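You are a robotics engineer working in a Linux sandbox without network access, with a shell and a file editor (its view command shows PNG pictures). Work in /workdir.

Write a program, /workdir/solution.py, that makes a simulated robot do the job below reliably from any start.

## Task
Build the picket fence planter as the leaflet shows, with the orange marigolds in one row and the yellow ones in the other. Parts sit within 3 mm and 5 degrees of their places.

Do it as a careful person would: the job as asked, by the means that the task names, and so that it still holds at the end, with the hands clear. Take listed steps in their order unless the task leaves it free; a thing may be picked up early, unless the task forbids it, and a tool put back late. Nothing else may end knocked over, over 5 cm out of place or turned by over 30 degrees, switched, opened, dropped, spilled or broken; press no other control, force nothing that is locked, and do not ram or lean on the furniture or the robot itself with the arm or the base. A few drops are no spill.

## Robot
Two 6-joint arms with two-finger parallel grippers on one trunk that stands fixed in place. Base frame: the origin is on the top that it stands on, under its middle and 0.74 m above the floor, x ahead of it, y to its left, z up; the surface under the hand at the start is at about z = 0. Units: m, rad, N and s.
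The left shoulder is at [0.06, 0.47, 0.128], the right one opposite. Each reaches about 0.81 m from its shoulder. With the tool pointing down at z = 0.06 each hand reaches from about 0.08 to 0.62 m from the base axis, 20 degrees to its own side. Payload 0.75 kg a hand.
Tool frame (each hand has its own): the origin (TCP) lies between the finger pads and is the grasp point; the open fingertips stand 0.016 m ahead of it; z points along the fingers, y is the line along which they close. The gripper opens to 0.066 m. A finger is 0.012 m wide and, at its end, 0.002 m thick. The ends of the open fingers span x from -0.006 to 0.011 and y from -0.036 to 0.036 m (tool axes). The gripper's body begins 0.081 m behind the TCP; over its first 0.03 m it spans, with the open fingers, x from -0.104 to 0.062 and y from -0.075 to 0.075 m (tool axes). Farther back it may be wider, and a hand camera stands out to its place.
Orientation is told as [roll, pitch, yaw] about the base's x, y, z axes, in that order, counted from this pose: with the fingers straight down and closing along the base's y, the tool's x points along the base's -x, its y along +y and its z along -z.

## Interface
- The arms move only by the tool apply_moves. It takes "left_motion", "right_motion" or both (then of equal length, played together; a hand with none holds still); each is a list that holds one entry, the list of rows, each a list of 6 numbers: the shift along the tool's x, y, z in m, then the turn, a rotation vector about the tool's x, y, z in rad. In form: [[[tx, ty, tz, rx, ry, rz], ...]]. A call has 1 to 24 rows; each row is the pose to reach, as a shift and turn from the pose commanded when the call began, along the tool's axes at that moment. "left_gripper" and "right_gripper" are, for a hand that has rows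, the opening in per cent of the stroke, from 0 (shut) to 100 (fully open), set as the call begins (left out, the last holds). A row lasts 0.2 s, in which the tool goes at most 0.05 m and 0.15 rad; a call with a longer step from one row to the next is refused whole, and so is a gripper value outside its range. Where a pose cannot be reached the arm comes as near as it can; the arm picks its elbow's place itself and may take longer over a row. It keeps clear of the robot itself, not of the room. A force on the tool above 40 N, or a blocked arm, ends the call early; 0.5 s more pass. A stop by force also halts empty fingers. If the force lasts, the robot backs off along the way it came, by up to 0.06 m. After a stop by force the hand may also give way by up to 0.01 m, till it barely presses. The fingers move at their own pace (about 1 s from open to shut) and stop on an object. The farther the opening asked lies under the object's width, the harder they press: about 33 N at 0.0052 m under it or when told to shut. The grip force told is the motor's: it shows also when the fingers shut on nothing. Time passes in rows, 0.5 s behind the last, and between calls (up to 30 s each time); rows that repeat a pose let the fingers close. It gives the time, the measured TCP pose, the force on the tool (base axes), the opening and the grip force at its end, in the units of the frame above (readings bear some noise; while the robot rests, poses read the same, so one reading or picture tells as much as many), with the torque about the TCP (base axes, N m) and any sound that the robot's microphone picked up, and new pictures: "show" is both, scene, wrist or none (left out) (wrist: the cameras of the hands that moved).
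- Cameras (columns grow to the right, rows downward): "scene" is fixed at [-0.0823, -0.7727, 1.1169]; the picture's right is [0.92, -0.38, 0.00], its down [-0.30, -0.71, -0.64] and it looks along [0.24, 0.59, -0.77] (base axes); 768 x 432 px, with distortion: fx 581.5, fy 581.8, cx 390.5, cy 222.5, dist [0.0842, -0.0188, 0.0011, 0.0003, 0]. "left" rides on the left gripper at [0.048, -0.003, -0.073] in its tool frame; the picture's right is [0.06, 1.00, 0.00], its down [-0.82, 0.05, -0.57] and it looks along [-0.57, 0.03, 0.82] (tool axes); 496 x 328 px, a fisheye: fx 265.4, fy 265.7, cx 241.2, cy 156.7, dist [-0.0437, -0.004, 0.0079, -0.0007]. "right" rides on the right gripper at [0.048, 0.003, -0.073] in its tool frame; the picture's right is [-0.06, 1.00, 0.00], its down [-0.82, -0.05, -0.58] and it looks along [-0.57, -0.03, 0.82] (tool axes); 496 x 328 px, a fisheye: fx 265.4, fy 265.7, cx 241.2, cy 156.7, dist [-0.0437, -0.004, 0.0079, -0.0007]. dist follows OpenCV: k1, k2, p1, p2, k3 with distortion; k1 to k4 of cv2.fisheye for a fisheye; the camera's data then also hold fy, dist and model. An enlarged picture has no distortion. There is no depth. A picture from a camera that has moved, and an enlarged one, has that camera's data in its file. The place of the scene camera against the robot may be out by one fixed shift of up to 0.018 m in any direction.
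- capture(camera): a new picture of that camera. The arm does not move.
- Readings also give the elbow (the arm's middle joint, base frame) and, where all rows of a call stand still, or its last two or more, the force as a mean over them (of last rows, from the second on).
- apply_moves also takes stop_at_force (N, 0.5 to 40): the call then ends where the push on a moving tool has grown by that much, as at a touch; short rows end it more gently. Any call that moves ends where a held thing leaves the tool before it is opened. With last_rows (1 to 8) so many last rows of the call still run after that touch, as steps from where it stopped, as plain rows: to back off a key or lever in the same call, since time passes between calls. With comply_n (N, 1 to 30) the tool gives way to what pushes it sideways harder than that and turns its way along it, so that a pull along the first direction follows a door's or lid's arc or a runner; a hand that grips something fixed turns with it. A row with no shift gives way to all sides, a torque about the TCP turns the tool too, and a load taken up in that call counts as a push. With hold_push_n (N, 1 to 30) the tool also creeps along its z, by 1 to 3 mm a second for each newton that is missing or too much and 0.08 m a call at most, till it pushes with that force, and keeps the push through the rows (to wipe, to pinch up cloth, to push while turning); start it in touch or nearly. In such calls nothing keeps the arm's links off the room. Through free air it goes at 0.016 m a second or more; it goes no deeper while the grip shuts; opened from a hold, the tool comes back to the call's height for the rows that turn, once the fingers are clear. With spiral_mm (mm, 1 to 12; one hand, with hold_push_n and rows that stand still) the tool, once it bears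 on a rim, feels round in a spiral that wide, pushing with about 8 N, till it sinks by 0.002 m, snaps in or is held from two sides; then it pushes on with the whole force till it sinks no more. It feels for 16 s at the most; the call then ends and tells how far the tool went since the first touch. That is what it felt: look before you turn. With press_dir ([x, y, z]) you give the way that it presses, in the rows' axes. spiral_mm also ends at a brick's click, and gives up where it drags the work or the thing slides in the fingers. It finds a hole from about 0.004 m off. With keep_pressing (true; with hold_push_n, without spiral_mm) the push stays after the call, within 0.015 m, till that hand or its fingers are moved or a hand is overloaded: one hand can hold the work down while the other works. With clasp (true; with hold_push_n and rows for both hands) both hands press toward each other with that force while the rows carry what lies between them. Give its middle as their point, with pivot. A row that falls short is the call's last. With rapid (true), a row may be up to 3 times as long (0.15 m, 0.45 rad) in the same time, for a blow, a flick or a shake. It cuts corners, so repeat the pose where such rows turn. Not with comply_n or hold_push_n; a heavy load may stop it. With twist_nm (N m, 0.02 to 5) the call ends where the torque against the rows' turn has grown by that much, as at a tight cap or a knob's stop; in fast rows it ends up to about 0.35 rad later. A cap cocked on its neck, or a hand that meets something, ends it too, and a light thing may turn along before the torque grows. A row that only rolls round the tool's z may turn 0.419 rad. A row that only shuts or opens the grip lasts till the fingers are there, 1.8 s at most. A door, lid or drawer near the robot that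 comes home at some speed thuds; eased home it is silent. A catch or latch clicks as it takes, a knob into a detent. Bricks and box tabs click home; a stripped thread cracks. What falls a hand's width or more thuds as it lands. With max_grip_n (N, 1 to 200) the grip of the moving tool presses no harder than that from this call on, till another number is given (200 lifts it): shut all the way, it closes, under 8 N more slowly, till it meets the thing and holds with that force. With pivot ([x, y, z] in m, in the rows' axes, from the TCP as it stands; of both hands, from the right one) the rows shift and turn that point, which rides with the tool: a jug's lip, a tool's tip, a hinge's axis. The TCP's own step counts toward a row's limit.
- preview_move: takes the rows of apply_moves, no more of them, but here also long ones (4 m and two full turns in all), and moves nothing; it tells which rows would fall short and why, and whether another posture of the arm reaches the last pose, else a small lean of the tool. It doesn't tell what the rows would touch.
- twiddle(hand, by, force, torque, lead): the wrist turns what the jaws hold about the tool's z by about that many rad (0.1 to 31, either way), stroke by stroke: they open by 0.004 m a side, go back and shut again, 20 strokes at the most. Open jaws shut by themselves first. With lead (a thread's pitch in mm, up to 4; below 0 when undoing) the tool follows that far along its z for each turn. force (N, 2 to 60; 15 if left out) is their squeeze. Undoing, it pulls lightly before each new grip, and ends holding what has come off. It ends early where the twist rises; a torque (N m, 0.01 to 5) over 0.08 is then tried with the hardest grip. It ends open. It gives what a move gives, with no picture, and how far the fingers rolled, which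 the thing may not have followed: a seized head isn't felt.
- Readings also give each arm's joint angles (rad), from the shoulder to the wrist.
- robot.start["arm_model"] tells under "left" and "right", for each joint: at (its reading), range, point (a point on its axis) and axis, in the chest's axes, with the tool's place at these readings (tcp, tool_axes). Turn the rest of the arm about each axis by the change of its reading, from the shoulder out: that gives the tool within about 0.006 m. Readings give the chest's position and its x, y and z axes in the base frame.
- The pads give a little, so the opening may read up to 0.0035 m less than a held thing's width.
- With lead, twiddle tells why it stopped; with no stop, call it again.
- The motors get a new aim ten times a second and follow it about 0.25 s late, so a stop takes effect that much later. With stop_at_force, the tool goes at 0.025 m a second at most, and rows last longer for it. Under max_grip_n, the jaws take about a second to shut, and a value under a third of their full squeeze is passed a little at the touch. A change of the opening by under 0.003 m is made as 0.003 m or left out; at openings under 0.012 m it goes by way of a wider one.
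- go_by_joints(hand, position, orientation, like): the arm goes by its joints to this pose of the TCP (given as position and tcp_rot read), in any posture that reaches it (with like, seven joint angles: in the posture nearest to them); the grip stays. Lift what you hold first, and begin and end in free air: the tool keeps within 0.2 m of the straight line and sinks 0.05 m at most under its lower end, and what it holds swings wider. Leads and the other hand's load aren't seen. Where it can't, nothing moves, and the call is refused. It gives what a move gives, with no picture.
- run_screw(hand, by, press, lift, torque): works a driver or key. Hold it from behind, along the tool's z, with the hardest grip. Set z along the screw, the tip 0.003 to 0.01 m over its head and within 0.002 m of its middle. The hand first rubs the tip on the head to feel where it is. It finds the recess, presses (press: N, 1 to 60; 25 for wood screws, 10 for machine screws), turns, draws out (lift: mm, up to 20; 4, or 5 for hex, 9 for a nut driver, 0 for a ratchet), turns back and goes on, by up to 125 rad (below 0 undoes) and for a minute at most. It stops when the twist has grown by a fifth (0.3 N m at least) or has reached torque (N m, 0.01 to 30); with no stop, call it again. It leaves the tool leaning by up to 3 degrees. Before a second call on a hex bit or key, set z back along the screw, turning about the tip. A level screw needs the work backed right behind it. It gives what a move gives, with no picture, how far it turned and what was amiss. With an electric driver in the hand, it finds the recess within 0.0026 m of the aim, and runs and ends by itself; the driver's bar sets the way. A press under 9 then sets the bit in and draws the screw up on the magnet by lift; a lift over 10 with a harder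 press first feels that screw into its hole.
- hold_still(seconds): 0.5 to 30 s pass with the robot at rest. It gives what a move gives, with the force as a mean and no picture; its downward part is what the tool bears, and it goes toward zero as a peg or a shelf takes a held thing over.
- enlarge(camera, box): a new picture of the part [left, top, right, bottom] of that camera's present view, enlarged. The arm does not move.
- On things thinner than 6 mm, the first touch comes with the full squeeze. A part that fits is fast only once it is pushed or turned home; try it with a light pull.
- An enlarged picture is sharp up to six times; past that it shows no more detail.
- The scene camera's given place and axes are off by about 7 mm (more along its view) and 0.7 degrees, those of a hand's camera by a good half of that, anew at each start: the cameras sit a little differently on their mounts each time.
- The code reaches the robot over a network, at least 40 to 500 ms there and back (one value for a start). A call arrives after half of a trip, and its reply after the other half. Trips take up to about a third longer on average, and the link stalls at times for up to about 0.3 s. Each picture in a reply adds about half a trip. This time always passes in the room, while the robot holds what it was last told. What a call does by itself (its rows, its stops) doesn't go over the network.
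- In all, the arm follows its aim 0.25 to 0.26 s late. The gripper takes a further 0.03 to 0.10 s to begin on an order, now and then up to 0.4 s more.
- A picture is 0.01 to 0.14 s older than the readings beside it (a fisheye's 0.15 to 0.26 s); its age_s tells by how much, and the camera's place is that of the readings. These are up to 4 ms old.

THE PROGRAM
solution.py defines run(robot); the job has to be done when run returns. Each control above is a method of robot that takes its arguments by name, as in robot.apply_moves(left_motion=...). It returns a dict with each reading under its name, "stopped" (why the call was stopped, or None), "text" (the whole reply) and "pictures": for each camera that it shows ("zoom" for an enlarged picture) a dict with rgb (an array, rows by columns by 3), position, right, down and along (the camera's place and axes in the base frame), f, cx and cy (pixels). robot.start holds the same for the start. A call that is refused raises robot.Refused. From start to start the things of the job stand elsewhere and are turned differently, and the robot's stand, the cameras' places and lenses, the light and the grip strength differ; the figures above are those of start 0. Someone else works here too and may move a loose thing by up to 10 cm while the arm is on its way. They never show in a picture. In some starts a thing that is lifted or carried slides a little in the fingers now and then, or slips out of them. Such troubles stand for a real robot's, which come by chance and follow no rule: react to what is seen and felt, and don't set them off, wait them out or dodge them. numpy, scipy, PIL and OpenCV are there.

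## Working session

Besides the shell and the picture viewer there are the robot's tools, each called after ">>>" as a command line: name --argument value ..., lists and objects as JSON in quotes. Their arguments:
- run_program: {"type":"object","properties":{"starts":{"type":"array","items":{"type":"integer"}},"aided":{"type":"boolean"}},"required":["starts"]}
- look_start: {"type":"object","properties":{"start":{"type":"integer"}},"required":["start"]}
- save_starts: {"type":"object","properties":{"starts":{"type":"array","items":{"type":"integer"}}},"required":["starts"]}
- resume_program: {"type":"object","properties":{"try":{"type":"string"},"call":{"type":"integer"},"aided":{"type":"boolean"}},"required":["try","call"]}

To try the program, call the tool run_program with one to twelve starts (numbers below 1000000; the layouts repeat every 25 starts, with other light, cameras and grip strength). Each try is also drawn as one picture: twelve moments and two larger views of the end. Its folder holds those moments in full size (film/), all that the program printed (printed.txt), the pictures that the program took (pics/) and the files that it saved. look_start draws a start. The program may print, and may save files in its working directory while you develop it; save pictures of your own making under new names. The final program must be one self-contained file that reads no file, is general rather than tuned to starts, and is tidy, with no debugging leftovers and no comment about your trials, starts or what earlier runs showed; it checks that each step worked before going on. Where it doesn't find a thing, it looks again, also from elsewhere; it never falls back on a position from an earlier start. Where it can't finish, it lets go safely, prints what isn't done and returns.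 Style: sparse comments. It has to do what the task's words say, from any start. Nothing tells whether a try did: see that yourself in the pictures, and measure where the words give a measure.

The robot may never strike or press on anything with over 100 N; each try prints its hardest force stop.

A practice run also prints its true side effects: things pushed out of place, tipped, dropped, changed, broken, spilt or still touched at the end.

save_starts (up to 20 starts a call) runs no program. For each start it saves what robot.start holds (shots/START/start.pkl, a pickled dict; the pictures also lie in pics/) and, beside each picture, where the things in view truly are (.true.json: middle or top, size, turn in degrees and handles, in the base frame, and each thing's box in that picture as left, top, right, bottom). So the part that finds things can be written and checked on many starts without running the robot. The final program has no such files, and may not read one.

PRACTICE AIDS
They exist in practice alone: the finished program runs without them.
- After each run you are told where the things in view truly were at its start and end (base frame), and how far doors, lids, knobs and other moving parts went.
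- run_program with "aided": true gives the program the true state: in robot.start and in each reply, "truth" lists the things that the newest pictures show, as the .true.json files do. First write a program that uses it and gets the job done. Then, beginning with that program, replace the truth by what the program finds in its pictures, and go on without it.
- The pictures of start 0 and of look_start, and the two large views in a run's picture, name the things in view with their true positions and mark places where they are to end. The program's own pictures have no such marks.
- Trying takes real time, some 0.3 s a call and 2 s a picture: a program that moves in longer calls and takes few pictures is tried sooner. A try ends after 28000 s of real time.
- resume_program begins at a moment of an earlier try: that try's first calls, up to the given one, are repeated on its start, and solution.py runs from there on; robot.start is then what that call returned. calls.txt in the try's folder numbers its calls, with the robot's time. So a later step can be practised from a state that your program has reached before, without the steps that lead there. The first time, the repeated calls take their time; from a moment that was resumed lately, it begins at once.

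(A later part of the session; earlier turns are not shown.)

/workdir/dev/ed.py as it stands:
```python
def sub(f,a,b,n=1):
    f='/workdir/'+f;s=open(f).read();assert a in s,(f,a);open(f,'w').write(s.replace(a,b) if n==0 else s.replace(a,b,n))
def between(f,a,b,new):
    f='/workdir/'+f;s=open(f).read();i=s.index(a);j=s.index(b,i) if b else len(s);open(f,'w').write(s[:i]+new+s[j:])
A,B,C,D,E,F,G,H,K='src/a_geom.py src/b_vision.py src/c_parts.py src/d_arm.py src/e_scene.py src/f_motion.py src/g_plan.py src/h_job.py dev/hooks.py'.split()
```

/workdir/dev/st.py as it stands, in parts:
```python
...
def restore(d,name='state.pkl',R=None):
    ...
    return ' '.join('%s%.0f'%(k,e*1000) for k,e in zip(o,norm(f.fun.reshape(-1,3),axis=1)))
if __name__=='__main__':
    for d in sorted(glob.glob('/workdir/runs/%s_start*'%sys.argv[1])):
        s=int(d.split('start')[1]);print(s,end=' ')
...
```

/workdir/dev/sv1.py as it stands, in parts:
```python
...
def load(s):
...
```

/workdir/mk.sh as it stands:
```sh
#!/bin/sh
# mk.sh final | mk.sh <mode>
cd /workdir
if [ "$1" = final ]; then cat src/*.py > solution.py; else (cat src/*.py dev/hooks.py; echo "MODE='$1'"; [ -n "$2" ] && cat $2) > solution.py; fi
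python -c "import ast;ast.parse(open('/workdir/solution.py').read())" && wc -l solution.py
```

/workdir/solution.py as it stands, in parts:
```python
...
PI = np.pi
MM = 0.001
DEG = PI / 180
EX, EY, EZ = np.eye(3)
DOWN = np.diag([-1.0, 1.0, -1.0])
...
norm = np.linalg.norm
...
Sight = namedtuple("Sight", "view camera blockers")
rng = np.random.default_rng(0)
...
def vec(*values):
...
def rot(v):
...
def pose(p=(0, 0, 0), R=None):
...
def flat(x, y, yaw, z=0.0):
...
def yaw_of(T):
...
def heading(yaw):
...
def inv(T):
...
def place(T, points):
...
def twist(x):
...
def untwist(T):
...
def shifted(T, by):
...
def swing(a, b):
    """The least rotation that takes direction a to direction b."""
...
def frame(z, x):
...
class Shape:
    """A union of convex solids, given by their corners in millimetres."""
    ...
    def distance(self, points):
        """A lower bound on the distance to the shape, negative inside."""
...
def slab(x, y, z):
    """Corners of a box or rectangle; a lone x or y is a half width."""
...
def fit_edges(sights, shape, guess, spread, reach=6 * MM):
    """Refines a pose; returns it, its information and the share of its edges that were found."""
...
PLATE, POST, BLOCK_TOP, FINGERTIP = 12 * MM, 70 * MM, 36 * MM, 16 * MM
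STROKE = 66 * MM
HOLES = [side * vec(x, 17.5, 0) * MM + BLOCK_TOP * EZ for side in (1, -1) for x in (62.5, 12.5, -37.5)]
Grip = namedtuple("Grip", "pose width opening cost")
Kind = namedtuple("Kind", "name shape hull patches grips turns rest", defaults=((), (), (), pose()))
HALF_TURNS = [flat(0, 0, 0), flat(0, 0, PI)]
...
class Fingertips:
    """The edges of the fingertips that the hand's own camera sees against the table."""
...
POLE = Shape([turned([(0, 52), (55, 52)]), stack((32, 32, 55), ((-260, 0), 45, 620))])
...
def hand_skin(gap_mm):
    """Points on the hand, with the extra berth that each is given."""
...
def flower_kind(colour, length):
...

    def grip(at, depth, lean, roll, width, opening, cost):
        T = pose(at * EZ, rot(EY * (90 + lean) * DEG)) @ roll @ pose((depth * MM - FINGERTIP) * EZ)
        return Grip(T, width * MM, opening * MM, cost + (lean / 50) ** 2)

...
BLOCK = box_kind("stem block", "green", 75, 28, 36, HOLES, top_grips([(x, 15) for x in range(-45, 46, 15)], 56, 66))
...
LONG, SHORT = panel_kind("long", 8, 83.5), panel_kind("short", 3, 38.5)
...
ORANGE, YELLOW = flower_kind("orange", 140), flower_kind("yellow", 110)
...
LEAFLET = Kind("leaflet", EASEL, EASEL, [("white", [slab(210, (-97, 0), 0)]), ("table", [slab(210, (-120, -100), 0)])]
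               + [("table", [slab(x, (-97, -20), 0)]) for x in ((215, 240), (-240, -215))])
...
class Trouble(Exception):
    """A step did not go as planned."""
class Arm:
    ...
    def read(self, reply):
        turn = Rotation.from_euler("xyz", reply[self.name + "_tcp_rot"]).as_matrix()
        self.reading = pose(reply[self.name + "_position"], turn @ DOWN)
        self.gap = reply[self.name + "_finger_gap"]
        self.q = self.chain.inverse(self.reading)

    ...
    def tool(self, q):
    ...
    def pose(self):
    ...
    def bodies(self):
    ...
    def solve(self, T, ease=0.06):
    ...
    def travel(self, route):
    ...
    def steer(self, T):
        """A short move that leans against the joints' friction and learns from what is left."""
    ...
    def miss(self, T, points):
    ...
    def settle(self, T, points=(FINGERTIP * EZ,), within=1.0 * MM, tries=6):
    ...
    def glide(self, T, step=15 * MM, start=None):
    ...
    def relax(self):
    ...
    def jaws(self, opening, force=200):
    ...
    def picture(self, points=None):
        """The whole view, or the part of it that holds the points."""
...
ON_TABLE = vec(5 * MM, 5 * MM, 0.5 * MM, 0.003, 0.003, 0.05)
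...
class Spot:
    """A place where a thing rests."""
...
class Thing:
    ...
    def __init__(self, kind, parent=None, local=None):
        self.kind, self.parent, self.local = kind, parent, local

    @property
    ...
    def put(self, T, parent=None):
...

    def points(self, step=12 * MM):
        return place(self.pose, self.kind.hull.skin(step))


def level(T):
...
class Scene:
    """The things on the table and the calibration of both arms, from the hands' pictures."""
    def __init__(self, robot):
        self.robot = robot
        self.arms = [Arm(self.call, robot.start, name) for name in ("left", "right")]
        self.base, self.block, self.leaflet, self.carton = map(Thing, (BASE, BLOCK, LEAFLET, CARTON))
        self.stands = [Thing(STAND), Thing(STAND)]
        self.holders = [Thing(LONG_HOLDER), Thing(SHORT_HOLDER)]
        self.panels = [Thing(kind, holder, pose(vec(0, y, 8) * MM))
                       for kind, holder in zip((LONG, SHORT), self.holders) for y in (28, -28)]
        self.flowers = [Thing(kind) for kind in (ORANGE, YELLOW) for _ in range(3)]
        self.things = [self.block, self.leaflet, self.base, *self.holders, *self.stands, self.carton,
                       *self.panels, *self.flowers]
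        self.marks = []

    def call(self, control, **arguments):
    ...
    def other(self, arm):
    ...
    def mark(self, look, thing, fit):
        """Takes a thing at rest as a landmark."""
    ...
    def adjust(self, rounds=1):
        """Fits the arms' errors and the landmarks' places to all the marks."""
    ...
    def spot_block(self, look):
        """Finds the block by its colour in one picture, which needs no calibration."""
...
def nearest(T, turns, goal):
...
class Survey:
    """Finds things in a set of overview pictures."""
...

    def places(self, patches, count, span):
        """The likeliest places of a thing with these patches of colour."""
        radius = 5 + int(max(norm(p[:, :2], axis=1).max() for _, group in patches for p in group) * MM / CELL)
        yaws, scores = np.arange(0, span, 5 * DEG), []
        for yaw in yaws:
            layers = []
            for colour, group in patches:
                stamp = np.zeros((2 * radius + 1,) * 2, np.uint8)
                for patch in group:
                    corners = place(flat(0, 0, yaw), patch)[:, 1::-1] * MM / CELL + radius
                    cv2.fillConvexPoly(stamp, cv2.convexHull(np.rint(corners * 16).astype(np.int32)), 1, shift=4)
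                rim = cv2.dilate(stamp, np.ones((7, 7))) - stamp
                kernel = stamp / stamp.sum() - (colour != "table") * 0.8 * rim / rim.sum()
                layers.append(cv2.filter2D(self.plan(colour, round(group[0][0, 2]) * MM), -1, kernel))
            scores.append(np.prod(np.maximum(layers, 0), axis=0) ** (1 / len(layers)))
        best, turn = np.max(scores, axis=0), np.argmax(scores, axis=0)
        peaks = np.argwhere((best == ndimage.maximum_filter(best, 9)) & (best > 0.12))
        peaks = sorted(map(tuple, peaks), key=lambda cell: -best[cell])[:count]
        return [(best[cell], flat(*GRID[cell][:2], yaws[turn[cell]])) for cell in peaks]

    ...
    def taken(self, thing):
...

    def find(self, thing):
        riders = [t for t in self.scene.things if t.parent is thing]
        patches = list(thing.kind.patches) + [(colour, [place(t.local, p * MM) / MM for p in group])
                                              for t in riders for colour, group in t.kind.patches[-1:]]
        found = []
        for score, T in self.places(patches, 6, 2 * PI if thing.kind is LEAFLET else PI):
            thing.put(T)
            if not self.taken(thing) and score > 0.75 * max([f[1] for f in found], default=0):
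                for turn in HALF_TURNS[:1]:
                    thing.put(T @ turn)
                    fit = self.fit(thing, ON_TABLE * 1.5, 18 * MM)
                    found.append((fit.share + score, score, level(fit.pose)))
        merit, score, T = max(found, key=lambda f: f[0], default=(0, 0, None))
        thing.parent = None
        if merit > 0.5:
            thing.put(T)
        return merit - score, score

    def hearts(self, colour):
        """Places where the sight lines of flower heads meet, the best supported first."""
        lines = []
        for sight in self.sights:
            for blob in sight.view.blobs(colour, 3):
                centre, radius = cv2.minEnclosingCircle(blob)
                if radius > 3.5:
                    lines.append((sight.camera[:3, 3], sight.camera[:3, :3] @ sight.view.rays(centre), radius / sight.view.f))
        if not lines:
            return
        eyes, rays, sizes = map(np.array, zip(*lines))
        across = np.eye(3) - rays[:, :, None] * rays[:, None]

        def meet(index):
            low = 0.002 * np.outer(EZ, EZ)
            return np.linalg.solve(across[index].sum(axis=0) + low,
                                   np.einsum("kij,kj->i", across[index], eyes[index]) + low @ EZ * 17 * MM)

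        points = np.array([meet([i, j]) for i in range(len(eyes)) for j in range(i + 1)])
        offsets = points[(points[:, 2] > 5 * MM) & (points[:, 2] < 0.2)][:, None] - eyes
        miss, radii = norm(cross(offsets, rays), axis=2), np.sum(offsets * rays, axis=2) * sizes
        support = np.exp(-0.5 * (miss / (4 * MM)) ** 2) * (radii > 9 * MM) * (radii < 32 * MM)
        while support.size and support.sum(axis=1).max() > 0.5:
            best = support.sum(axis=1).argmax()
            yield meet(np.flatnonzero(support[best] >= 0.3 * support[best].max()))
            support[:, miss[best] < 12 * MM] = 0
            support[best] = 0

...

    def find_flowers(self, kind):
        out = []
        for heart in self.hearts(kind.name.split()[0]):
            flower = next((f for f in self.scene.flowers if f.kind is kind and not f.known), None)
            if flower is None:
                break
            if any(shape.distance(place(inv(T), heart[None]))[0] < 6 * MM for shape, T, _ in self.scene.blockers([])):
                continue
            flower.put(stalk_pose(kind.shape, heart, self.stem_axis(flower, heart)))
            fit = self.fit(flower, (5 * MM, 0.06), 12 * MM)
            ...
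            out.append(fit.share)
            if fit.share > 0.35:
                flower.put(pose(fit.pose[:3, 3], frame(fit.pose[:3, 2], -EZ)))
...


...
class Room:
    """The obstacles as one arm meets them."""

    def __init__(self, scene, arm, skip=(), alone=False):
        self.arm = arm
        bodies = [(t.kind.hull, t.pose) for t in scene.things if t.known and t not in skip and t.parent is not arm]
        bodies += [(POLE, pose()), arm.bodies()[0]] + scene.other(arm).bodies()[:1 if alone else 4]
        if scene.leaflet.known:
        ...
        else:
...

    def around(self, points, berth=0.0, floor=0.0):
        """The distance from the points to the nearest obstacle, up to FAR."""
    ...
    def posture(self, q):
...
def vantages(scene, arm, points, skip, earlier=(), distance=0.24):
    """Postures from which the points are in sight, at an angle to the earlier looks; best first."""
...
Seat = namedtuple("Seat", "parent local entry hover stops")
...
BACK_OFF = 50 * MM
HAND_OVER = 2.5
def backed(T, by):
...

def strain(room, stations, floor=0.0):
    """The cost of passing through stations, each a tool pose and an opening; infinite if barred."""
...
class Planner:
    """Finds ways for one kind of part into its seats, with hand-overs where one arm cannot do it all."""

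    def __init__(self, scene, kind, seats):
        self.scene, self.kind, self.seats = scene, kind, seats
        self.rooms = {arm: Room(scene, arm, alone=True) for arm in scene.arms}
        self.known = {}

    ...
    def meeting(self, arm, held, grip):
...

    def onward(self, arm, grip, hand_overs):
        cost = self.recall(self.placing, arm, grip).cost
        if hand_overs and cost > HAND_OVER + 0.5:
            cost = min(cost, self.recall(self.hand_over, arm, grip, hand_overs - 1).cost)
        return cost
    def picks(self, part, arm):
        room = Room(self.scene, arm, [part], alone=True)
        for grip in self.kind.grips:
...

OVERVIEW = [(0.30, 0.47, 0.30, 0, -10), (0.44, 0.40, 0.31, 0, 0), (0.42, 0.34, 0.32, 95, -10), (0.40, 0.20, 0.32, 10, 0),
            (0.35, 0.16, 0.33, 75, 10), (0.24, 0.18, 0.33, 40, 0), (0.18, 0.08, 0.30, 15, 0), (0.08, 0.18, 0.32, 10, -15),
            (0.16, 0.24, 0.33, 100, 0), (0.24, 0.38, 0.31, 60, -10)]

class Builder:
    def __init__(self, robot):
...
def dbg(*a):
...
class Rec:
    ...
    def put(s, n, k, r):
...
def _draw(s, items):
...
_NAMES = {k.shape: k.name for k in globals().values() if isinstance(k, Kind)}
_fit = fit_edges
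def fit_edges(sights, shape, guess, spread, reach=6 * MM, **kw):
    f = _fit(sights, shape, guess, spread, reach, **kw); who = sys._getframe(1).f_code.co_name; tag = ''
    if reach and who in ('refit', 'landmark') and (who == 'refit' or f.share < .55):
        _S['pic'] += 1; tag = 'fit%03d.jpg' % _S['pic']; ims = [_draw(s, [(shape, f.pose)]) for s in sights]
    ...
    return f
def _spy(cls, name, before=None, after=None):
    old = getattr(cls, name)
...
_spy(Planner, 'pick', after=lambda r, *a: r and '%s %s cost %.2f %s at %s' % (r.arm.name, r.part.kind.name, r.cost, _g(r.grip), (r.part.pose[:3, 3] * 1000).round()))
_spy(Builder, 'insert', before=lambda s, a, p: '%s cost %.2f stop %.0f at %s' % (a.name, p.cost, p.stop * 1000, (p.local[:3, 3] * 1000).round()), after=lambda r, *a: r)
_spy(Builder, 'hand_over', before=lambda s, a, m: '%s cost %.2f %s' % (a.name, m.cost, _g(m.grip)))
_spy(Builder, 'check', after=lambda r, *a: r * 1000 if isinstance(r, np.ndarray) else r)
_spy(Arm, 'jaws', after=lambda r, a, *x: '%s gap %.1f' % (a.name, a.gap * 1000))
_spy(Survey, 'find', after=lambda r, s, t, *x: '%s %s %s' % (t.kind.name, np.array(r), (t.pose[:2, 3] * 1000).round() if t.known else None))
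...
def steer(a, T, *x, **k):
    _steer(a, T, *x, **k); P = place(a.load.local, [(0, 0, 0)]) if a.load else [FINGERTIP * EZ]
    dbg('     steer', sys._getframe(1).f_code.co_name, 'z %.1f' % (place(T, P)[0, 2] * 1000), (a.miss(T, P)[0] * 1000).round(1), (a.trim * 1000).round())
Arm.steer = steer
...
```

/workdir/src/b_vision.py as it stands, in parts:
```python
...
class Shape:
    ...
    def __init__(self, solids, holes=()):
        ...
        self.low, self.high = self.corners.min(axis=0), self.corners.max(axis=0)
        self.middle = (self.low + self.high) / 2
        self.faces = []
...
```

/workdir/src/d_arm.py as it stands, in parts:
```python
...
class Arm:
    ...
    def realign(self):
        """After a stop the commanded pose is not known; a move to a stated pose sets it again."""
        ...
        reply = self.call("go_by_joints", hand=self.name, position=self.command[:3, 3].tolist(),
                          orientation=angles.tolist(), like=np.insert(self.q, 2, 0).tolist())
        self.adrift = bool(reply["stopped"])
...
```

```bash
cd /workdir && python - <<'E'
import sys;sys.path.insert(0,'dev')
from ed import *
sub(D,'like=np.insert(self.q, 2, 0).tolist())','like=self.joints)')
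sub(D,'''        self.gap = reply[self.name + "_finger_gap"]
''','''        self.gap, self.joints = reply[self.name + "_finger_gap"], list(reply[self.name + "_joint angles"])
''')
sub(C,'Grip = namedtuple("Grip", "pose width opening cost")','Grip = namedtuple("Grip", "pose width opening cost force", defaults=(200,))')
between(C,'    def grip(at, depth','    tilt = ','''    def grip(at, lean, roll, width, opening, cost, *force):
        T = pose(at * EZ, rot(EY * (90 + lean) * DEG)) @ roll @ pose((6 * MM - FINGERTIP) * EZ)
        return Grip(T, width * MM, opening * MM, cost + (lean / 50) ** 2, *force)

    grips = [grip(shape.neck - below * MM, lean, roll, 4.5, 18, below / 60)
             for below in (7, 13, 20, 30, 44) for lean in (-35, -20, -7, 7, 20, 35) for roll in HALF_TURNS]
    head = Shape([shape.solids[-1] / MM])
    grips = [g for g in grips if head.distance(place(g.pose, hand_skin(4)[0])).min() > 1.5 * MM]
    grips += [grip(shape.heart, lean, roll, 35, 52, 1.0, 15) for lean in (-35, -15, 7, 30, 55) for roll in HALF_TURNS]
''')
sub(C,'EASEL = ','''FENCE = Shape([slab(91, 46, (12, 82))])
BLOOMS = Shape([slab(81, 36, (95, 152))])
EASEL = ''')
sub(B,'''        self.middle = ''','''        self.feet = self.corners[self.corners[:, 2] < self.low[2] + MM]
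        self.middle = ''')

# scene
sub(E,'''        self.kind, self.parent, self.local = kind, parent, local
''','''        self.kind, self.parent, self.local, self.last = kind, parent, local, None
''')
sub(E,'''    def points(self, step''','''    def forget(self):
        if self.known:
            self.last = self.pose
        self.parent = None

    def points(self, step''')
between(E,'    def find(self, thing):','    def hearts(','''    def find(self, thing):
        riders = [t for t in self.scene.things if t.parent is thing]
        patches = list(thing.kind.patches) + [(colour, [place(t.local, p * MM) / MM for p in group])
                                              for t in riders for colour, group in t.kind.patches[-1:]]
        found = []
        for score, T in self.places(patches, 6, 2 * PI if thing.kind is LEAFLET else PI):
            thing.put(T if thing.last is None or thing.kind is LEAFLET else nearest(T, HALF_TURNS, thing.last))
            if not self.taken(thing) and score > 0.75 * max([f[1] for f in found], default=0):
                fit = self.fit(thing, ON_TABLE * 1.5, 18 * MM)
                found.append((fit.share + score, score, level(fit.pose)))
        merit, score, T = max(found, key=lambda f: f[0], default=(0, 0, None))
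        thing.parent = None
        if merit > 0.6:
            thing.put(T)
        return merit - score, score

''')
sub(E,'''        for score, T in self.places(patches, 6, 2 * PI if thing.kind is LEAFLET else PI):
            thing.put(T if thing.last is None or thing.kind is LEAFLET else nearest(T, HALF_TURNS, thing.last))
''','''        span = PI if thing.kind is LEAFLET else PI / 2
        for score, T in self.places(patches, np.arange(-span, span, 5 * DEG) + (0 if thing.last is None else yaw_of(thing.last))):
            thing.put(T)
''')
sub(E,'def places(self, patches, count, span):','def places(self, patches, yaws):')
sub(E,'yaws, scores = np.arange(0, span, 5 * DEG), []','scores = []')
sub(E,'-best[cell])[:count]','-best[cell])[:6]')
sub(E,'def find_flowers(self, kind):','def find_flowers(self, kind, least_share):')
sub(E,'if fit.share > 0.35:','if fit.share > least_share:')

# room / planner
sub(F,'def __init__(self, scene, arm, skip=(), alone=False):','def __init__(self, scene, arm, skip=(), alone=False, coming=()):')
sub(F,'bodies += [(POLE, pose()), arm.bodies()[0]]','bodies += [*coming, (POLE, pose()), arm.bodies()[0]]')
sub(G,'''    def __init__(self, scene, kind, seats):
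        self.scene, self.kind, self.seats = scene, kind, seats
        self.rooms = {arm: Room(scene, arm, alone=True) for arm in scene.arms}
''','''    def __init__(self, scene, kind, seats=(), coming=(), skip=()):
        self.scene, self.kind, self.seats, self.coming = scene, kind, seats, coming
        self.rooms = {arm: Room(scene, arm, skip, True, coming) for arm in scene.arms}
''')
sub(G,'room = Room(self.scene, arm, [part], alone=True)','room = Room(self.scene, arm, [part], True, self.coming)')
sub(G,'''    def onward(self, arm, grip, hand_overs):
''','''    def onward(self, arm, grip, hand_overs):
        if not self.seats:
            return 0.0
''')
sub(G,'''def strain(''','''def sits(part, seat):
    off, feet = nearest(inv(seat.parent.pose @ seat.local) @ part.pose, part.kind.turns, pose()), part.kind.hull.feet
    return norm(place(off, feet) - feet, axis=1).max() < 3 * MM and off[2, 2] > np.cos(5.5 * DEG)


def strain(''')
open(G,'a').write('''

class Planting:
    """Chooses the rows and the order of the holes so that no flower bars the way for a later one."""
    KINDS = (ORANGE, YELLOW)
    LAYOUTS = [frozenset((hole, (hole // 3 + swap) % 2) for hole in range(6)) for swap in (0, 1)]

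    def __init__(self, scene):
        stops = [(BLOCK_TOP - depth * MM, cost) for depth, cost in ((28, 0), (20, 0.2), (15, 0.7), (11, 1.6))]
        self.scene = scene
        self.seats = [Seat(scene.block, pose(hole - BLOCK_TOP * EZ), BLOCK_TOP, BLOCK_TOP + 48 * MM, stops) for hole in HOLES]

    @cache
    def effort(self, hole, colour, planted):
        scene, kind = self.scene, self.KINDS[colour]
        coming = [(self.KINDS[c].hull, scene.block.pose @ self.seats[h].local) for h, c in planted]
        planner = Planner(scene, kind, [self.seats[hole]], coming, scene.flowers)
        costs = []
        for arm in scene.arms:
            costs.append(9.0)
            for grip in sorted(kind.grips, key=lambda g: g.cost):
                if grip.pose[2, 2] < 0 and grip.cost + 0.5 < costs[-1]:
                    costs[-1] = min(costs[-1], grip.cost + planner.placing(arm, grip).cost)
        return min(costs) + 0.3 * min(max(costs), 4)

    def choices(self, planted, layout):
        """The flowers that may come next, each with the least effort to finish after it."""
        wanted = layout - planted
        return [(self.effort(*step, planted) + min(self.choices(planted | {step}, layout), default=[0])[0], step)
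                for step in wanted if step[1] == min(colour for _, colour in wanted)]

    def next(self):
        """The kind of flower that is due and its holes; None when all are in."""
        standing = {(hole, self.KINDS[1] is flower.kind) for hole, seat in enumerate(self.seats)
                    for flower in self.scene.flowers if flower.known and sits(flower, seat)}
        most = max(len(layout & standing) for layout in self.LAYOUTS)
        choices = sorted(choice for layout in self.LAYOUTS if len(layout & standing) == most
                         for choice in self.choices(layout & standing, layout))
        if not choices:
            return None
        holes = {hole for effort, (hole, _) in choices if effort < choices[0][0] + 0.6}
        return self.KINDS[choices[0][1][1]], [self.seats[hole] for hole in sorted(holes)]


def clear_seats(scene, arm, kind):
    """Free places on the table where the arm can lay a part down; the roomiest first."""
    room, skin = Room(scene, arm, alone=True), kind.hull.skin(12 * MM)
    spots = [(arm.chain.shoulder * (1, 1, 0) + out * heading(-arm.side * yaw * DEG), -arm.side * yaw * DEG)
             for out in (0.36, 0.4, 0.32, 0.44, 0.28, 0.48) for yaw in range(-10, 100, 8)]
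    for berth, turn in itertools.product((50, 35, 20), (0, 0.8, -0.8, 1.6, -1.6)):
        for spot, yaw in spots:
            T = flat(*spot[:2], yaw + turn)
            if (abs(spot[1]) < 0.5 and norm(spot - scene.base.pose[:3, 3]) > 0.22
                    and room.around(place(T @ kind.rest, skin), berth * MM, -1) > 0):
                yield Seat(Spot(T), kind.rest, 0, BACK_OFF, [(3 * MM, 0)])
''')

between(H,'class Builder:',None,'''class Observer:
    """Moves the hands to look, and keeps the scene up to date."""

    def __init__(self, robot):
        self.scene = Scene(robot)

    def reach(self, arm, q):
        route = None if q is None else Room(self.scene, arm).route(q)
        if route:
            arm.travel(route)
        return bool(route)

    def go(self, arm, q):
        if not self.reach(arm, q):
            raise Trouble(f"the {arm.name} arm finds no way")

    def park(self, arm):
        q = arm.solve(pose((0.3, arm.side * 0.47, 0.28), DOWN))
        if np.abs(q - arm.q).max() > 0.1:
            self.go(arm, q)

    def view(self, arm, groups, skip, earlier, distance=0.24, zoom=True):
        """Goes to a good place for it and looks at the groups of points."""
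        if arm.gap < STROKE - 3 * MM:
            arm.jaws(STROKE)
        if not any(self.reach(arm, q) for q in itertools.islice(vantages(self.scene, arm, groups, skip, earlier, distance), 8)):
            raise Trouble(f"the {arm.name} arm finds no place to look from")
        return self.scene.look(arm, np.vstack(groups) if zoom else None)

    def views(self, arm, thing, count, distance):
        looks = []
        for _ in range(count):
            looks.append(self.view(arm, [thing.points(6 * MM)], [thing], looks, distance))
        return looks

    def overview(self, arm, stray):
        looks = []
        for station in OVERVIEW:
            for attempt in range(6):
                x, y, z, yaw, pitch = station + rng.normal(size=5) * (0.025, 0.03, 0.015, 20, 6) * (stray or attempt > 0)
                q = arm.solve(pose((x, arm.side * y, z), rot(EZ * -arm.side * yaw * DEG) @ rot(EY * -pitch * DEG) @ DOWN))
                if q is not None and Room(self.scene, arm).posture(q) > 22 * MM and self.reach(arm, q):
                    looks.append(self.scene.look(arm))
                    break
        self.park(arm)
        return looks

    def find_fingers(self, arm):
        tips, fits = Fingertips(arm.gap), []
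        for attempt in range(5):
            if attempt:
                self.reach(arm, arm.solve(pose((0.3, arm.side * 0.45, 0.26), rot(EZ * rng.uniform(-1.2, 1.2)) @ DOWN)))
            sight = Sight(arm.picture(place(arm.pose, tips.points * (1, 0.8, 1))), arm.eye, ())
            fits.append(fit_edges([sight], tips, pose(), (4 * MM, 0.004), 12 * MM))
            best = max(fits, key=lambda fit: fit.share)
            if best.share > 0.7 - 0.07 * attempt:
                arm.eye = inv(best.pose) @ arm.eye
                arm.calibrate(arm.errors)
                return
        raise Trouble(f"the {arm.name} camera does not show the fingers")

    def landmark(self, look, thing, slack=1.0):
        """Finds a thing on the table in one picture; returns the camera's pose in the thing's frame."""
        scene, corners = self.scene, thing.kind.hull.corners
        sight = scene.sight(look, [thing])
        fit = fit_edges([sight], thing.kind.shape, thing.pose, slack * vec(3 * MM, 3 * MM, MM, 0.005, 0.005, 0.025), slack * 8 * MM)
        fit = fit_edges([sight], thing.kind.shape, fit.pose, (2 * MM, 0.01), 0)
        if fit.share < 0.42 or fit.count < 100:
            return None
        if slack == 1 and norm(place(fit.pose, corners) - place(thing.pose, corners), axis=1).max() > 1.2 * MM:
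            thing.put(level(fit.pose))
        scene.mark(look, thing, fit)
        scene.adjust()
        return inv(fit.pose) @ sight.camera

    def calibrate(self):
        scene, looks = self.scene, []
        for arm in scene.arms:
            self.park(arm)
        for arm in scene.arms:
            self.find_fingers(arm)
        for attempt in range(3):
            if not (scene.block.known and scene.base.known):
                looks = []
                for arm in scene.arms:
                    for look in self.overview(arm, attempt > 0):
                        scene.spot_block(look)
                        looks.append(look)
                self.take_stock(looks)
        for arm, holder in zip(scene.arms, scene.holders):
            for thing, count, slack in ((scene.block, 3, 3), (scene.base, 3, 2), (holder, 2, 2)):
                earlier = []
                for _ in range(count * thing.known):
                    earlier.append(self.view(arm, [thing.points(25 * MM)], [thing], earlier))
                    if not (thing is scene.block and scene.spot_block(earlier[-1])):
                        self.landmark(earlier[-1], thing, slack)
            self.park(arm)
        self.take_stock(looks)

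    def take_stock(self, looks):
        scene = self.scene
        survey = Survey(scene, looks)
        loose = [t for t in scene.things if not isinstance(t.parent, (Thing, Arm))]
        for thing in loose:
            thing.forget()
        for thing in loose:
            if thing not in scene.flowers:
                survey.find(thing)
            if not thing.known and not thing.kind.grips and thing.last is not None:
                thing.put(thing.last)
        for kind in (ORANGE, YELLOW):
            survey.find_flowers(kind, 0.15)

    def search(self):
        """Looks for what is lost: around where it was, and then all over the table."""
        scene = self.scene
        free = [arm for arm in scene.arms if not arm.load]
        for thing in scene.things:
            if thing.parent is None and thing.last is not None:
                middle = place(thing.last, thing.kind.hull.middle) * (1, 1, 0)
                area, looks = middle + np.array([0.1 * heading(k * PI / 6) + 0.03 * EZ for k in range(12)]), []
                arm = min(free, key=lambda a: norm(a.chain.shoulder - middle))
                self.park(scene.other(arm))
                for _ in range(4):
                    looks.append(self.view(arm, [area], [], looks, 0.3, zoom=False))
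                if thing in scene.flowers:
                    Survey(scene, looks).find_flowers(thing.kind, 0.4)
                else:
                    Survey(scene, looks).find(thing)
        if not all(thing.known for thing in (scene.base, *scene.parts)) and len(free) == 2:
            for arm in free:
                self.park(arm)
            self.take_stock([look for arm in free for look in self.overview(arm, True)])

    def refit(self, part, sights, spread, pivot, tries=8):
        """The part's pose near where it is thought to be, or None."""
        guess, fits = part.pose, []
        for attempt in range(tries):
            fits.append(fit_edges(sights, part.kind.shape, guess, spread, 12 * MM, pivot))
            best = max(fits, key=lambda fit: fit.share * fit.count ** 0.3)
            if attempt and best.share > 0.62:
                break
            guess = part.pose @ pivot @ twist(rng.normal(size=6) * spread * min(1 + attempt, 2.5)) @ inv(pivot)
        latest = fit_edges(sights[-1:], part.kind.shape, best.pose, (0.4 * MM, 0.004), 0)
        return best.pose if best.count > 50 and min(best.share, latest.share if latest.count > 30 else 1) > 0.38 else None

    def locate(self, part, looks):
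        flower, upright = part in self.scene.flowers, part.pose[2, 2] > 0.999
        spread = vec(3 * MM, 3 * MM, MM, 0.02, 0.005, 0.02) if upright and not flower else np.repeat([3 * MM, 0.04], 3)
        T = self.refit(part, [self.scene.sight(look, [part]) for look in looks], spread, pose(part.kind.hull.middle))
        if T is None:
            in_holder = part.parent in self.scene.holders
            (part.parent if in_holder and self.landmark(looks[-1], part.parent) is None else part).forget()
            raise Trouble(f"the {part.kind.name} is not where it was")
        if flower:
            T = pose(T[:3, 3], swing(part.pose[:3, 2], T[:3, 2]) @ part.pose[:3, :3])
        part.put(T, part.parent if isinstance(part.parent, Thing) else None)

    def watch(self, arm, part, looks, move=True):
        """Adds a look at a part and the base to looks, with the camera's pose in the base's frame."""
        scene, earlier = self.scene, [look for look, _ in looks]
        groups = [part.points(6 * MM), scene.base.points(20 * MM)]
        for attempt in range(3):
            earlier.append(self.view(arm, groups, [part, scene.base], earlier, 0.26) if move or attempt
                           else scene.look(arm, np.vstack(groups)))
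            anchor = self.landmark(earlier[-1], scene.base)
            if anchor is not None:
                looks.append((earlier[-1], anchor))
                return
        scene.base.forget()
        raise Trouble("the base is not where it was")

    def measure_load(self, holder, looks, slack=1.0):
        """Refits a held part to looks, each given with the camera's pose in the base's frame, or None."""
        scene, part, sights = self.scene, holder.load, []
        for look, anchor in looks:
            sight = scene.sight(look, [part], None if anchor is None else scene.base.pose @ anchor)
            sights.append(sight._replace(camera=holder.pose @ inv(holder.tool(look.other_q)) @ sight.camera))
        T = self.refit(part, sights, slack * vec(3 * MM, 1.5 * MM, 3 * MM, 0.02, 0.08, 0.03), inv(part.local), int(20 * slack))
        if T is None:
            raise Trouble(f"the {part.kind.name} is not seen in the hand")
        part.put(T, holder)

    def check(self, watcher, part, seat):
        """Measures where a part that was let go has come to rest."""
        scene, looks = self.scene, []
        self.park(scene.other(watcher))
        self.watch(watcher, part, looks, move=False)
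        for _ in range(2):
            self.watch(watcher, part, looks)
            sights = [scene.sight(look, [part], scene.base.pose @ anchor) for look, anchor in looks]
            T = self.refit(part, sights, vec(0.7 * MM, 0.7 * MM, 6 * MM, 0.03, 0.03, 0.01), pose(20 * MM * EZ))
            if T is not None:
                part.put(T, seat.parent)
                if sits(part, seat):
                    return
        if T is None:
            part.forget()
        raise Trouble(f"the {part.kind.name} does not sit in its place")


class Builder(Observer):
    """Takes the parts and puts them in, step by step."""

    def __init__(self, robot):
        super().__init__(robot)
        base, home, slot = self.scene.base, [(-MM, 0)], (POST - PLATE, POST + 5 * MM)
        self.steps = [(BLOCK, [Seat(base, pose(PLATE * EZ), 3 * MM, POST, home)]),
                      (LONG, [Seat(base, flat(0, y * MM, 0, PLATE), *slot, home) for y in (42, -42)]),
                      (SHORT, [Seat(base, flat(x * MM, 0, PI / 2, PLATE), *slot, home) for x in (87, -87)])]
        self.planting = Planting(self.scene)

    def close_on(self, arm, part, grip, turn):
        T = part.pose @ turn @ grip.pose
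        if abs(arm.gap - grip.opening) > 3 * MM:
            arm.jaws(grip.opening)
        arm.settle(backed(T, 0.6 * BACK_OFF), within=1.5 * MM, tries=3)
        arm.glide(T, 10 * MM, backed(T, 0.6 * BACK_OFF))
        arm.settle(T, tries=4)
        arm.relax()
        arm.jaws(0, grip.force)
        if not arm.grips(grip.width):
            arm.jaws(grip.opening)
            arm.glide(backed(T, BACK_OFF))
            raise Trouble(f"the fingers missed the {part.kind.name}")
        slide = untwist(inv(arm.pose) @ T) * (1, 0, 1, 0, 1, 0)
        part.put(arm.pose @ twist(slide) @ inv(grip.pose), arm)
        arm.load, arm.grip = part, grip

    def let_go(self, arm):
        arm.relax()
        arm.jaws(min(arm.grip.opening, arm.grip.width + 8 * MM))
        arm.load = None
        arm.glide(backed(arm.pose, BACK_OFF))

    def pick_up(self, pick, seats):
        scene, part = self.scene, pick.part
        self.park(scene.other(pick.arm))
        looks = self.views(pick.arm, part, 2, 0.2)
        self.locate(part, looks)
        if any(sits(part, seat) for seat in seats):
            return
        pick = Planner(scene, part.kind, seats, skip=[part]).pick([part])
        if pick is None:
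            raise Trouble(f"there is no way to take the {part.kind.name}")
        arm = pick.arm
        self.park(scene.other(arm))
        self.go(arm, arm.solve(backed(part.pose @ pick.turn @ pick.grip.pose, BACK_OFF)))
        self.locate(part, looks + [scene.look(arm, part.points())])
        lift = POST if part.parent in (scene.base, scene.block) else BACK_OFF
        self.close_on(arm, part, pick.grip, pick.turn)
        arm.glide(shifted(arm.pose, lift * EZ))

    def hand_over(self, giver, meeting):
        scene, part, taker = self.scene, giver.load, self.scene.other(giver)
        self.park(taker)
        self.go(giver, meeting.q)
        giver.relax()
        looks = [(look, None) for look in self.views(taker, part, 2, 0.2)]
        self.measure_load(giver, looks)
        self.go(taker, taker.solve(backed(part.pose @ meeting.turn @ meeting.grip.pose, BACK_OFF)))
        self.measure_load(giver, looks + [(scene.look(taker, part.points()), None)], 0.4)
        self.close_on(taker, part, meeting.grip, meeting.turn)
        self.let_go(giver)
        self.park(giver)

    def set_down(self, arm):
        scene, part = self.scene, arm.load
        self.park(scene.other(arm))
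        for seat in itertools.islice(clear_seats(scene, arm, part.kind), 60):
            placing = Planner(scene, part.kind, [seat]).placing(arm, arm.grip._replace(pose=inv(part.local)))
            if placing.cost < 1.5:
                T = seat.parent.pose @ placing.local @ inv(part.local)
                if T[2, 2] < -0.6 and self.reach(arm, arm.solve(shifted(T, seat.hover * EZ))):
                    arm.glide(shifted(T, placing.stop * EZ), 8 * MM)
                    part.put(seat.parent.pose @ placing.local)
                    self.let_go(arm)
                    return
        raise Trouble(f"there is no place to lay the {part.kind.name} down")

    def insert(self, arm, placing):
        scene, part, seat, watcher, looks = self.scene, arm.load, placing.seat, self.scene.other(arm), []

        def above(height):
            return shifted(seat.parent.pose @ placing.local, height * EZ) @ inv(part.local)

        self.park(watcher)
        self.go(arm, arm.solve(above(seat.hover)))
        arm.settle(above(seat.hover), tries=2)
        for _ in range(2):
            self.watch(watcher, part, looks)
        self.measure_load(arm, looks)
        arm.glide(above(seat.entry + 7 * MM), 10 * MM)
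        self.watch(watcher, part, looks, move=False)
        self.measure_load(arm, looks, 0.4)
        feet, height = place(part.local, part.kind.hull.feet), seat.entry + 3 * MM
        arm.settle(above(height), feet, 0.7 * MM, 12)
        while height > placing.stop:
            height = max(placing.stop, height - (4 * MM if height > seat.entry - 8 * MM else 8 * MM))
            arm.steer(above(height), free=False)
            lag = arm.miss(above(height), feet)[:, 2].mean()
            if lag > (7 * MM if height + lag > seat.entry - 5 * MM else 25 * MM):
                arm.glide(above(seat.hover), start=above(height + lag), free=False)
                raise Trouble(f"the {part.kind.name} does not go in")
        for push in (0, 4, 10, 18):
            if arm.miss(above(height), feet)[:, 2].mean() > 2.5 * MM:
                arm.steer(above(height - push * MM), free=False)
        part.put(seat.parent.pose @ placing.local, seat.parent)
        self.let_go(arm)
        scene.base.put(scene.base.pose)
        self.check(watcher, part, seat)

    def deliver(self, arm, seats):
        part = arm.load
        planner, held = Planner(self.scene, part.kind, seats), arm.grip._replace(pose=inv(part.local))
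        best = planner.placing(arm, held)
        for more in range(2):
            if best.cost > (more + 1) * (HAND_OVER + 1):
                best = min(best, planner.hand_over(arm, held, more), key=lambda way: way.cost)
        if best.cost == np.inf:
            self.set_down(arm)
        elif isinstance(best, Meeting):
            self.hand_over(arm, best)
        else:
            self.insert(arm, best)

    def loose(self, kind):
        seats = next((seats for step, seats in self.steps if step is kind), self.planting.seats)
        return [part for part in self.scene.parts if part.kind is kind and part.known
                and not any(sits(part, seat) for seat in seats)]

    def due(self):
        """The kind of part that the leaflet asks for next and its seats; None when all is built."""
        for kind, seats in self.steps:
            empty = [seat for seat in seats
                     if not any(part.kind is kind and part.known and sits(part, seat) for part in self.scene.parts)]
            if empty:
                return kind, empty
        return self.planting.next()

    def in_the_way(self):
        """Flowers that lie where the planter will stand, or that it would shut in."""
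        scene = self.scene
        coming = [(shape, scene.base.pose) for shape in (FENCE, BLOOMS)]
        for flower in self.loose(ORANGE) + self.loose(YELLOW):
            planner = Planner(scene, flower.kind, coming=coming)
            if (FENCE.distance(place(inv(scene.base.pose), flower.points(3 * MM))).min() < 3 * MM
                    or not any(pick.cost < 2 for arm in scene.arms for pick in planner.picks(flower, arm))
                    and norm(flower.points().mean(axis=0) - scene.base.pose[:3, 3]) < 0.2):
                yield flower

    def move_aside(self, flowers):
        """Lays the first of the flowers that can be taken on a free part of the table."""
        for flower in flowers:
            pick = Planner(self.scene, flower.kind).pick([flower])
            if pick:
                self.pick_up(pick, ())
                self.set_down(flower.parent)
                return True
        return False

    def advance(self):
        """Does the next piece of work; tells whether there was any."""
        scene = self.scene
        if not (scene.base.known and scene.block.known):
            raise Trouble("the base or the stem block is not found")
        if self.due() is None:
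            return False
        kind, seats = self.due()
        for arm in scene.arms:
            if arm.load:
                self.deliver(arm, seats) if arm.load.kind is kind else self.set_down(arm)
                return True
        if kind is BLOCK and self.move_aside(self.in_the_way()):
            return True
        parts = self.loose(kind)
        if not parts:
            raise Trouble(f"no {kind.name} is found")
        pick = Planner(scene, kind, seats, skip=parts).pick(parts)
        if pick:
            self.pick_up(pick, seats)
        elif not self.move_aside(flower for flower in self.loose(ORANGE) + self.loose(YELLOW) for part in parts
                                 if kind.hull.distance(place(inv(part.pose), flower.points())).min() < 40 * MM):
            raise Trouble(f"there is no way to take a {kind.name}")
        return True

    def recover(self):
        """Brings the hands into free air, finds out what they still hold and looks for what is lost."""
        scene = self.scene
        for arm in scene.arms:
            if arm.load and arm.load.parent is not arm:
                self.let_go(arm)
            elif arm.load:
                arm.jaws(0, arm.grip.force)
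                if not arm.grips(arm.grip.width) and arm.gap < 2 * MM:
                    arm.load.forget()
                    arm.load = None
        for arm in sorted(scene.arms, key=lambda a: a.load is not None):
            if Room(scene, arm).posture(arm.q) < 8 * MM:
                ways = [backed(arm.pose, 30 * MM), shifted(arm.pose, 30 * MM * EZ)][arm.load is not None:]
                arm.glide(next((T for T in ways if arm.solve(T) is not None), arm.pose), free=False)
            if arm.adrift:
                self.park(arm)
                arm.realign()
        if not all(thing.known for thing in (scene.base, *scene.parts)):
            self.search()

    def build(self):
        self.calibrate()
        setbacks, troubled = 0, True
        for _ in range(150):
            try:
                if troubled:
                    self.recover()
                troubled = False
                if not self.advance():
                    return
            except Trouble as trouble:
                print("Trying again:", trouble)
                setbacks, troubled = setbacks + 1, True
                if setbacks > MOST_SETBACKS:
                    break
        raise Trouble("too many setbacks")

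    def leave(self):
        for arm in self.scene.arms:
            if arm.load:
                self.set_down(arm)
        for arm in self.scene.arms:
            self.park(arm)


def run(robot):
    builder = Builder(robot)
    for work in (builder.build, builder.leave):
        try:
            work()
        except Trouble as trouble:
            print("Not done:", trouble)
''')
sub(H,'OVERVIEW = ','MOST_SETBACKS = 8\nOVERVIEW = ')
sub(E,'''        self.marks = []
''','''        self.parts = [self.block, *self.panels, *self.flowers]
        self.marks = []
''')
# hooks
sub(K,'''reach=6 * MM, **kw):
    f = _fit(sights, shape, guess, spread, reach, **kw)''','''reach=6 * MM, *kw):
    f = _fit(sights, shape, guess, spread, reach, *kw)''')
between(K,"    if reach and who in ('refit'",'def _spy','''    _S.setdefault('fits', []).append(f)
    if who == 'landmark' and not reach:
        if f.share < .5: tag = _save(sights, shape, f.pose)
        dbg('  mark', _NAMES.get(shape, '?'), 'sh %.2f n %d' % (f.share, f.count), (untwist(inv(_S['g']) @ f.pose) * 1000).round(1), tag)
    if who == 'find_fingers': dbg('  fingers %.2f' % f.share)
    _S['g'] = guess
    return f
def _save(sights, shape, T):
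    _S['pic'] += 1; tag = 'fit%03d.jpg' % _S['pic']; ims = [_draw(s, [(shape, T)]) for s in sights]
    cv2.imwrite(tag, np.hstack([np.pad(i, ((0, 496 - min(496, i.shape[0])), (0, 0), (0, 0)))[:496] for i in ims])); return tag
_refit = Observer.refit
def refit(s, part, sights, *a, **k):
    _S['fits'] = []; r = _refit(s, part, sights, *a, **k); F = _S['fits']; b = max(F[:-1], key=lambda f: f.share * f.count ** .3)
    dbg('  ' + sys._getframe(1).f_code.co_name, part.kind.name, 'OK' if r is not None else 'BAD', 'sh %.2f n %d last %.2f/%d tries %d' % (b.share, b.count, F[-1].share, F[-1].count, len(F) - 1), (untwist(inv(part.pose) @ b.pose) * 1000).round(1), _save(sights, part.kind.shape, b.pose))
    return r
Observer.refit = refit
''')
sub(K,'''_spy(Builder, 'check', after=lambda r, *a: r * 1000 if isinstance(r, np.ndarray) else r)
''','''_spy(Observer, 'check', after=lambda r, s, w, p, *a: 'SEATED ' + p.kind.name)
_spy(Builder, 'set_down', after=lambda r, *a: '')
_spy(Observer, 'search', before=lambda s: [t.kind.name for t in s.scene.things if not t.known])
''')
sub(K,", after=lambda r, *a: r)\n_spy(Builder, 'hand",")\n_spy(Builder, 'hand")
sub(K,"(a.trim * 1000).round())","(a.trim * 1000).round(), (a.windup[1:3] * 1000).round(), (a.friction[:, 1:3].T.ravel() * 1000).round())")
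E
./mk.sh full && python -m pyflakes solution.py 2>/dev/null | head
cat > dev/feas.py <<'E'
from st import *
def _g(g): return '%.0f/%.0f/%+.0f'%(place(g.pose,FINGERTIP*EZ)[2]*1000,-np.degrees(np.arcsin(g.pose[2,2])),g.pose[2,0])
def sim(d):
    sc=restore(d);b=Builder.__new__(Builder);Observer.__init__=lambda s,r:setattr(s,'scene',sc);b.__init__(None)
    for a in sc.arms: a.q=a.solve(pose((.3,a.side*.47,.28),DOWN))
    o=[];t0=time.time()
    for f in list(b.in_the_way()):
        p=Planner(sc,f.kind).pick([f]);o.append('clear:%s'%(p and '%.1f'%p.cost))
        if p:
            f.put(f.pose,p.arm)
            for k,seat in enumerate(clear_seats(sc,p.arm,f.kind)):
                pl=Planner(sc,f.kind,[seat]).placing(p.arm,p.grip)
                if pl.cost<1.5: f.put(seat.parent.pose@pl.local);o[-1]+='@%d z%.1f'%(k,(f.pose@p.grip.pose)[2,2]);break
    while b.due():
        kind,seats=b.due();parts=b.loose(kind);P=Planner(sc,kind,seats,skip=parts);p=P.pick(parts)
        if not p: o.append('NONE %s %s picks %s'%(kind.name,[(q.pose[:3,3]*1000).round() for q in parts],[len(list(P.picks(q,a))) for q in parts for a in sc.arms]));break
        arm,held=p.arm,p.grip;s=kind.name[:2]+':'+arm.name[0]+'%.1f'%p.cost+('['+_g(held)+']' if p.cost>1.5 else '')
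        for k in range(4):
            best=P.placing(arm,held)
            for more in range(2):
                if best.cost>(more+1)*(HAND_OVER+1): best=min(best,P.hand_over(arm,held,more),key=lambda w:w.cost)
            if isinstance(best,Placing): break
            arm,held=sc.other(arm),best.grip;s+='>H['+_g(held)+']'
        if 'mari' in kind.name: s+='d%.0f'%(36-best.stop*1000)+('HEAD' if held.width>.02 else '')
        p.part.put(best.seat.parent.pose@best.local,best.seat.parent);o.append(s)
    return ' '.join(o)+' (%.0fs)'%(time.time()-t0)
if __name__=='__main__':
    for d in sorted(glob.glob('/workdir/runs/%s_start*'%sys.argv[1]),key=lambda d:int(d.split('start')[1])):
        s=d.split('start')[1]
        if len(sys.argv)<3 or s in sys.argv[2:]: print(s,sim(d),flush=True)
E
python dev/feas.py 012
```

```text
1870 solution.py
2 clear:0.9@0 z-1.0 st:r0.0 lo:l0.4 lo:l0.4 sh:r0.0 sh:r0.1 or:r0.1d28 or:l0.1d28 or:r0.6d20 ye:r1.0d15 ye:l0.5d20 ye:l0.5d20 (43s)
```

```bash
cd /workdir
./mk.sh full
```

```text
1870 solution.py
```

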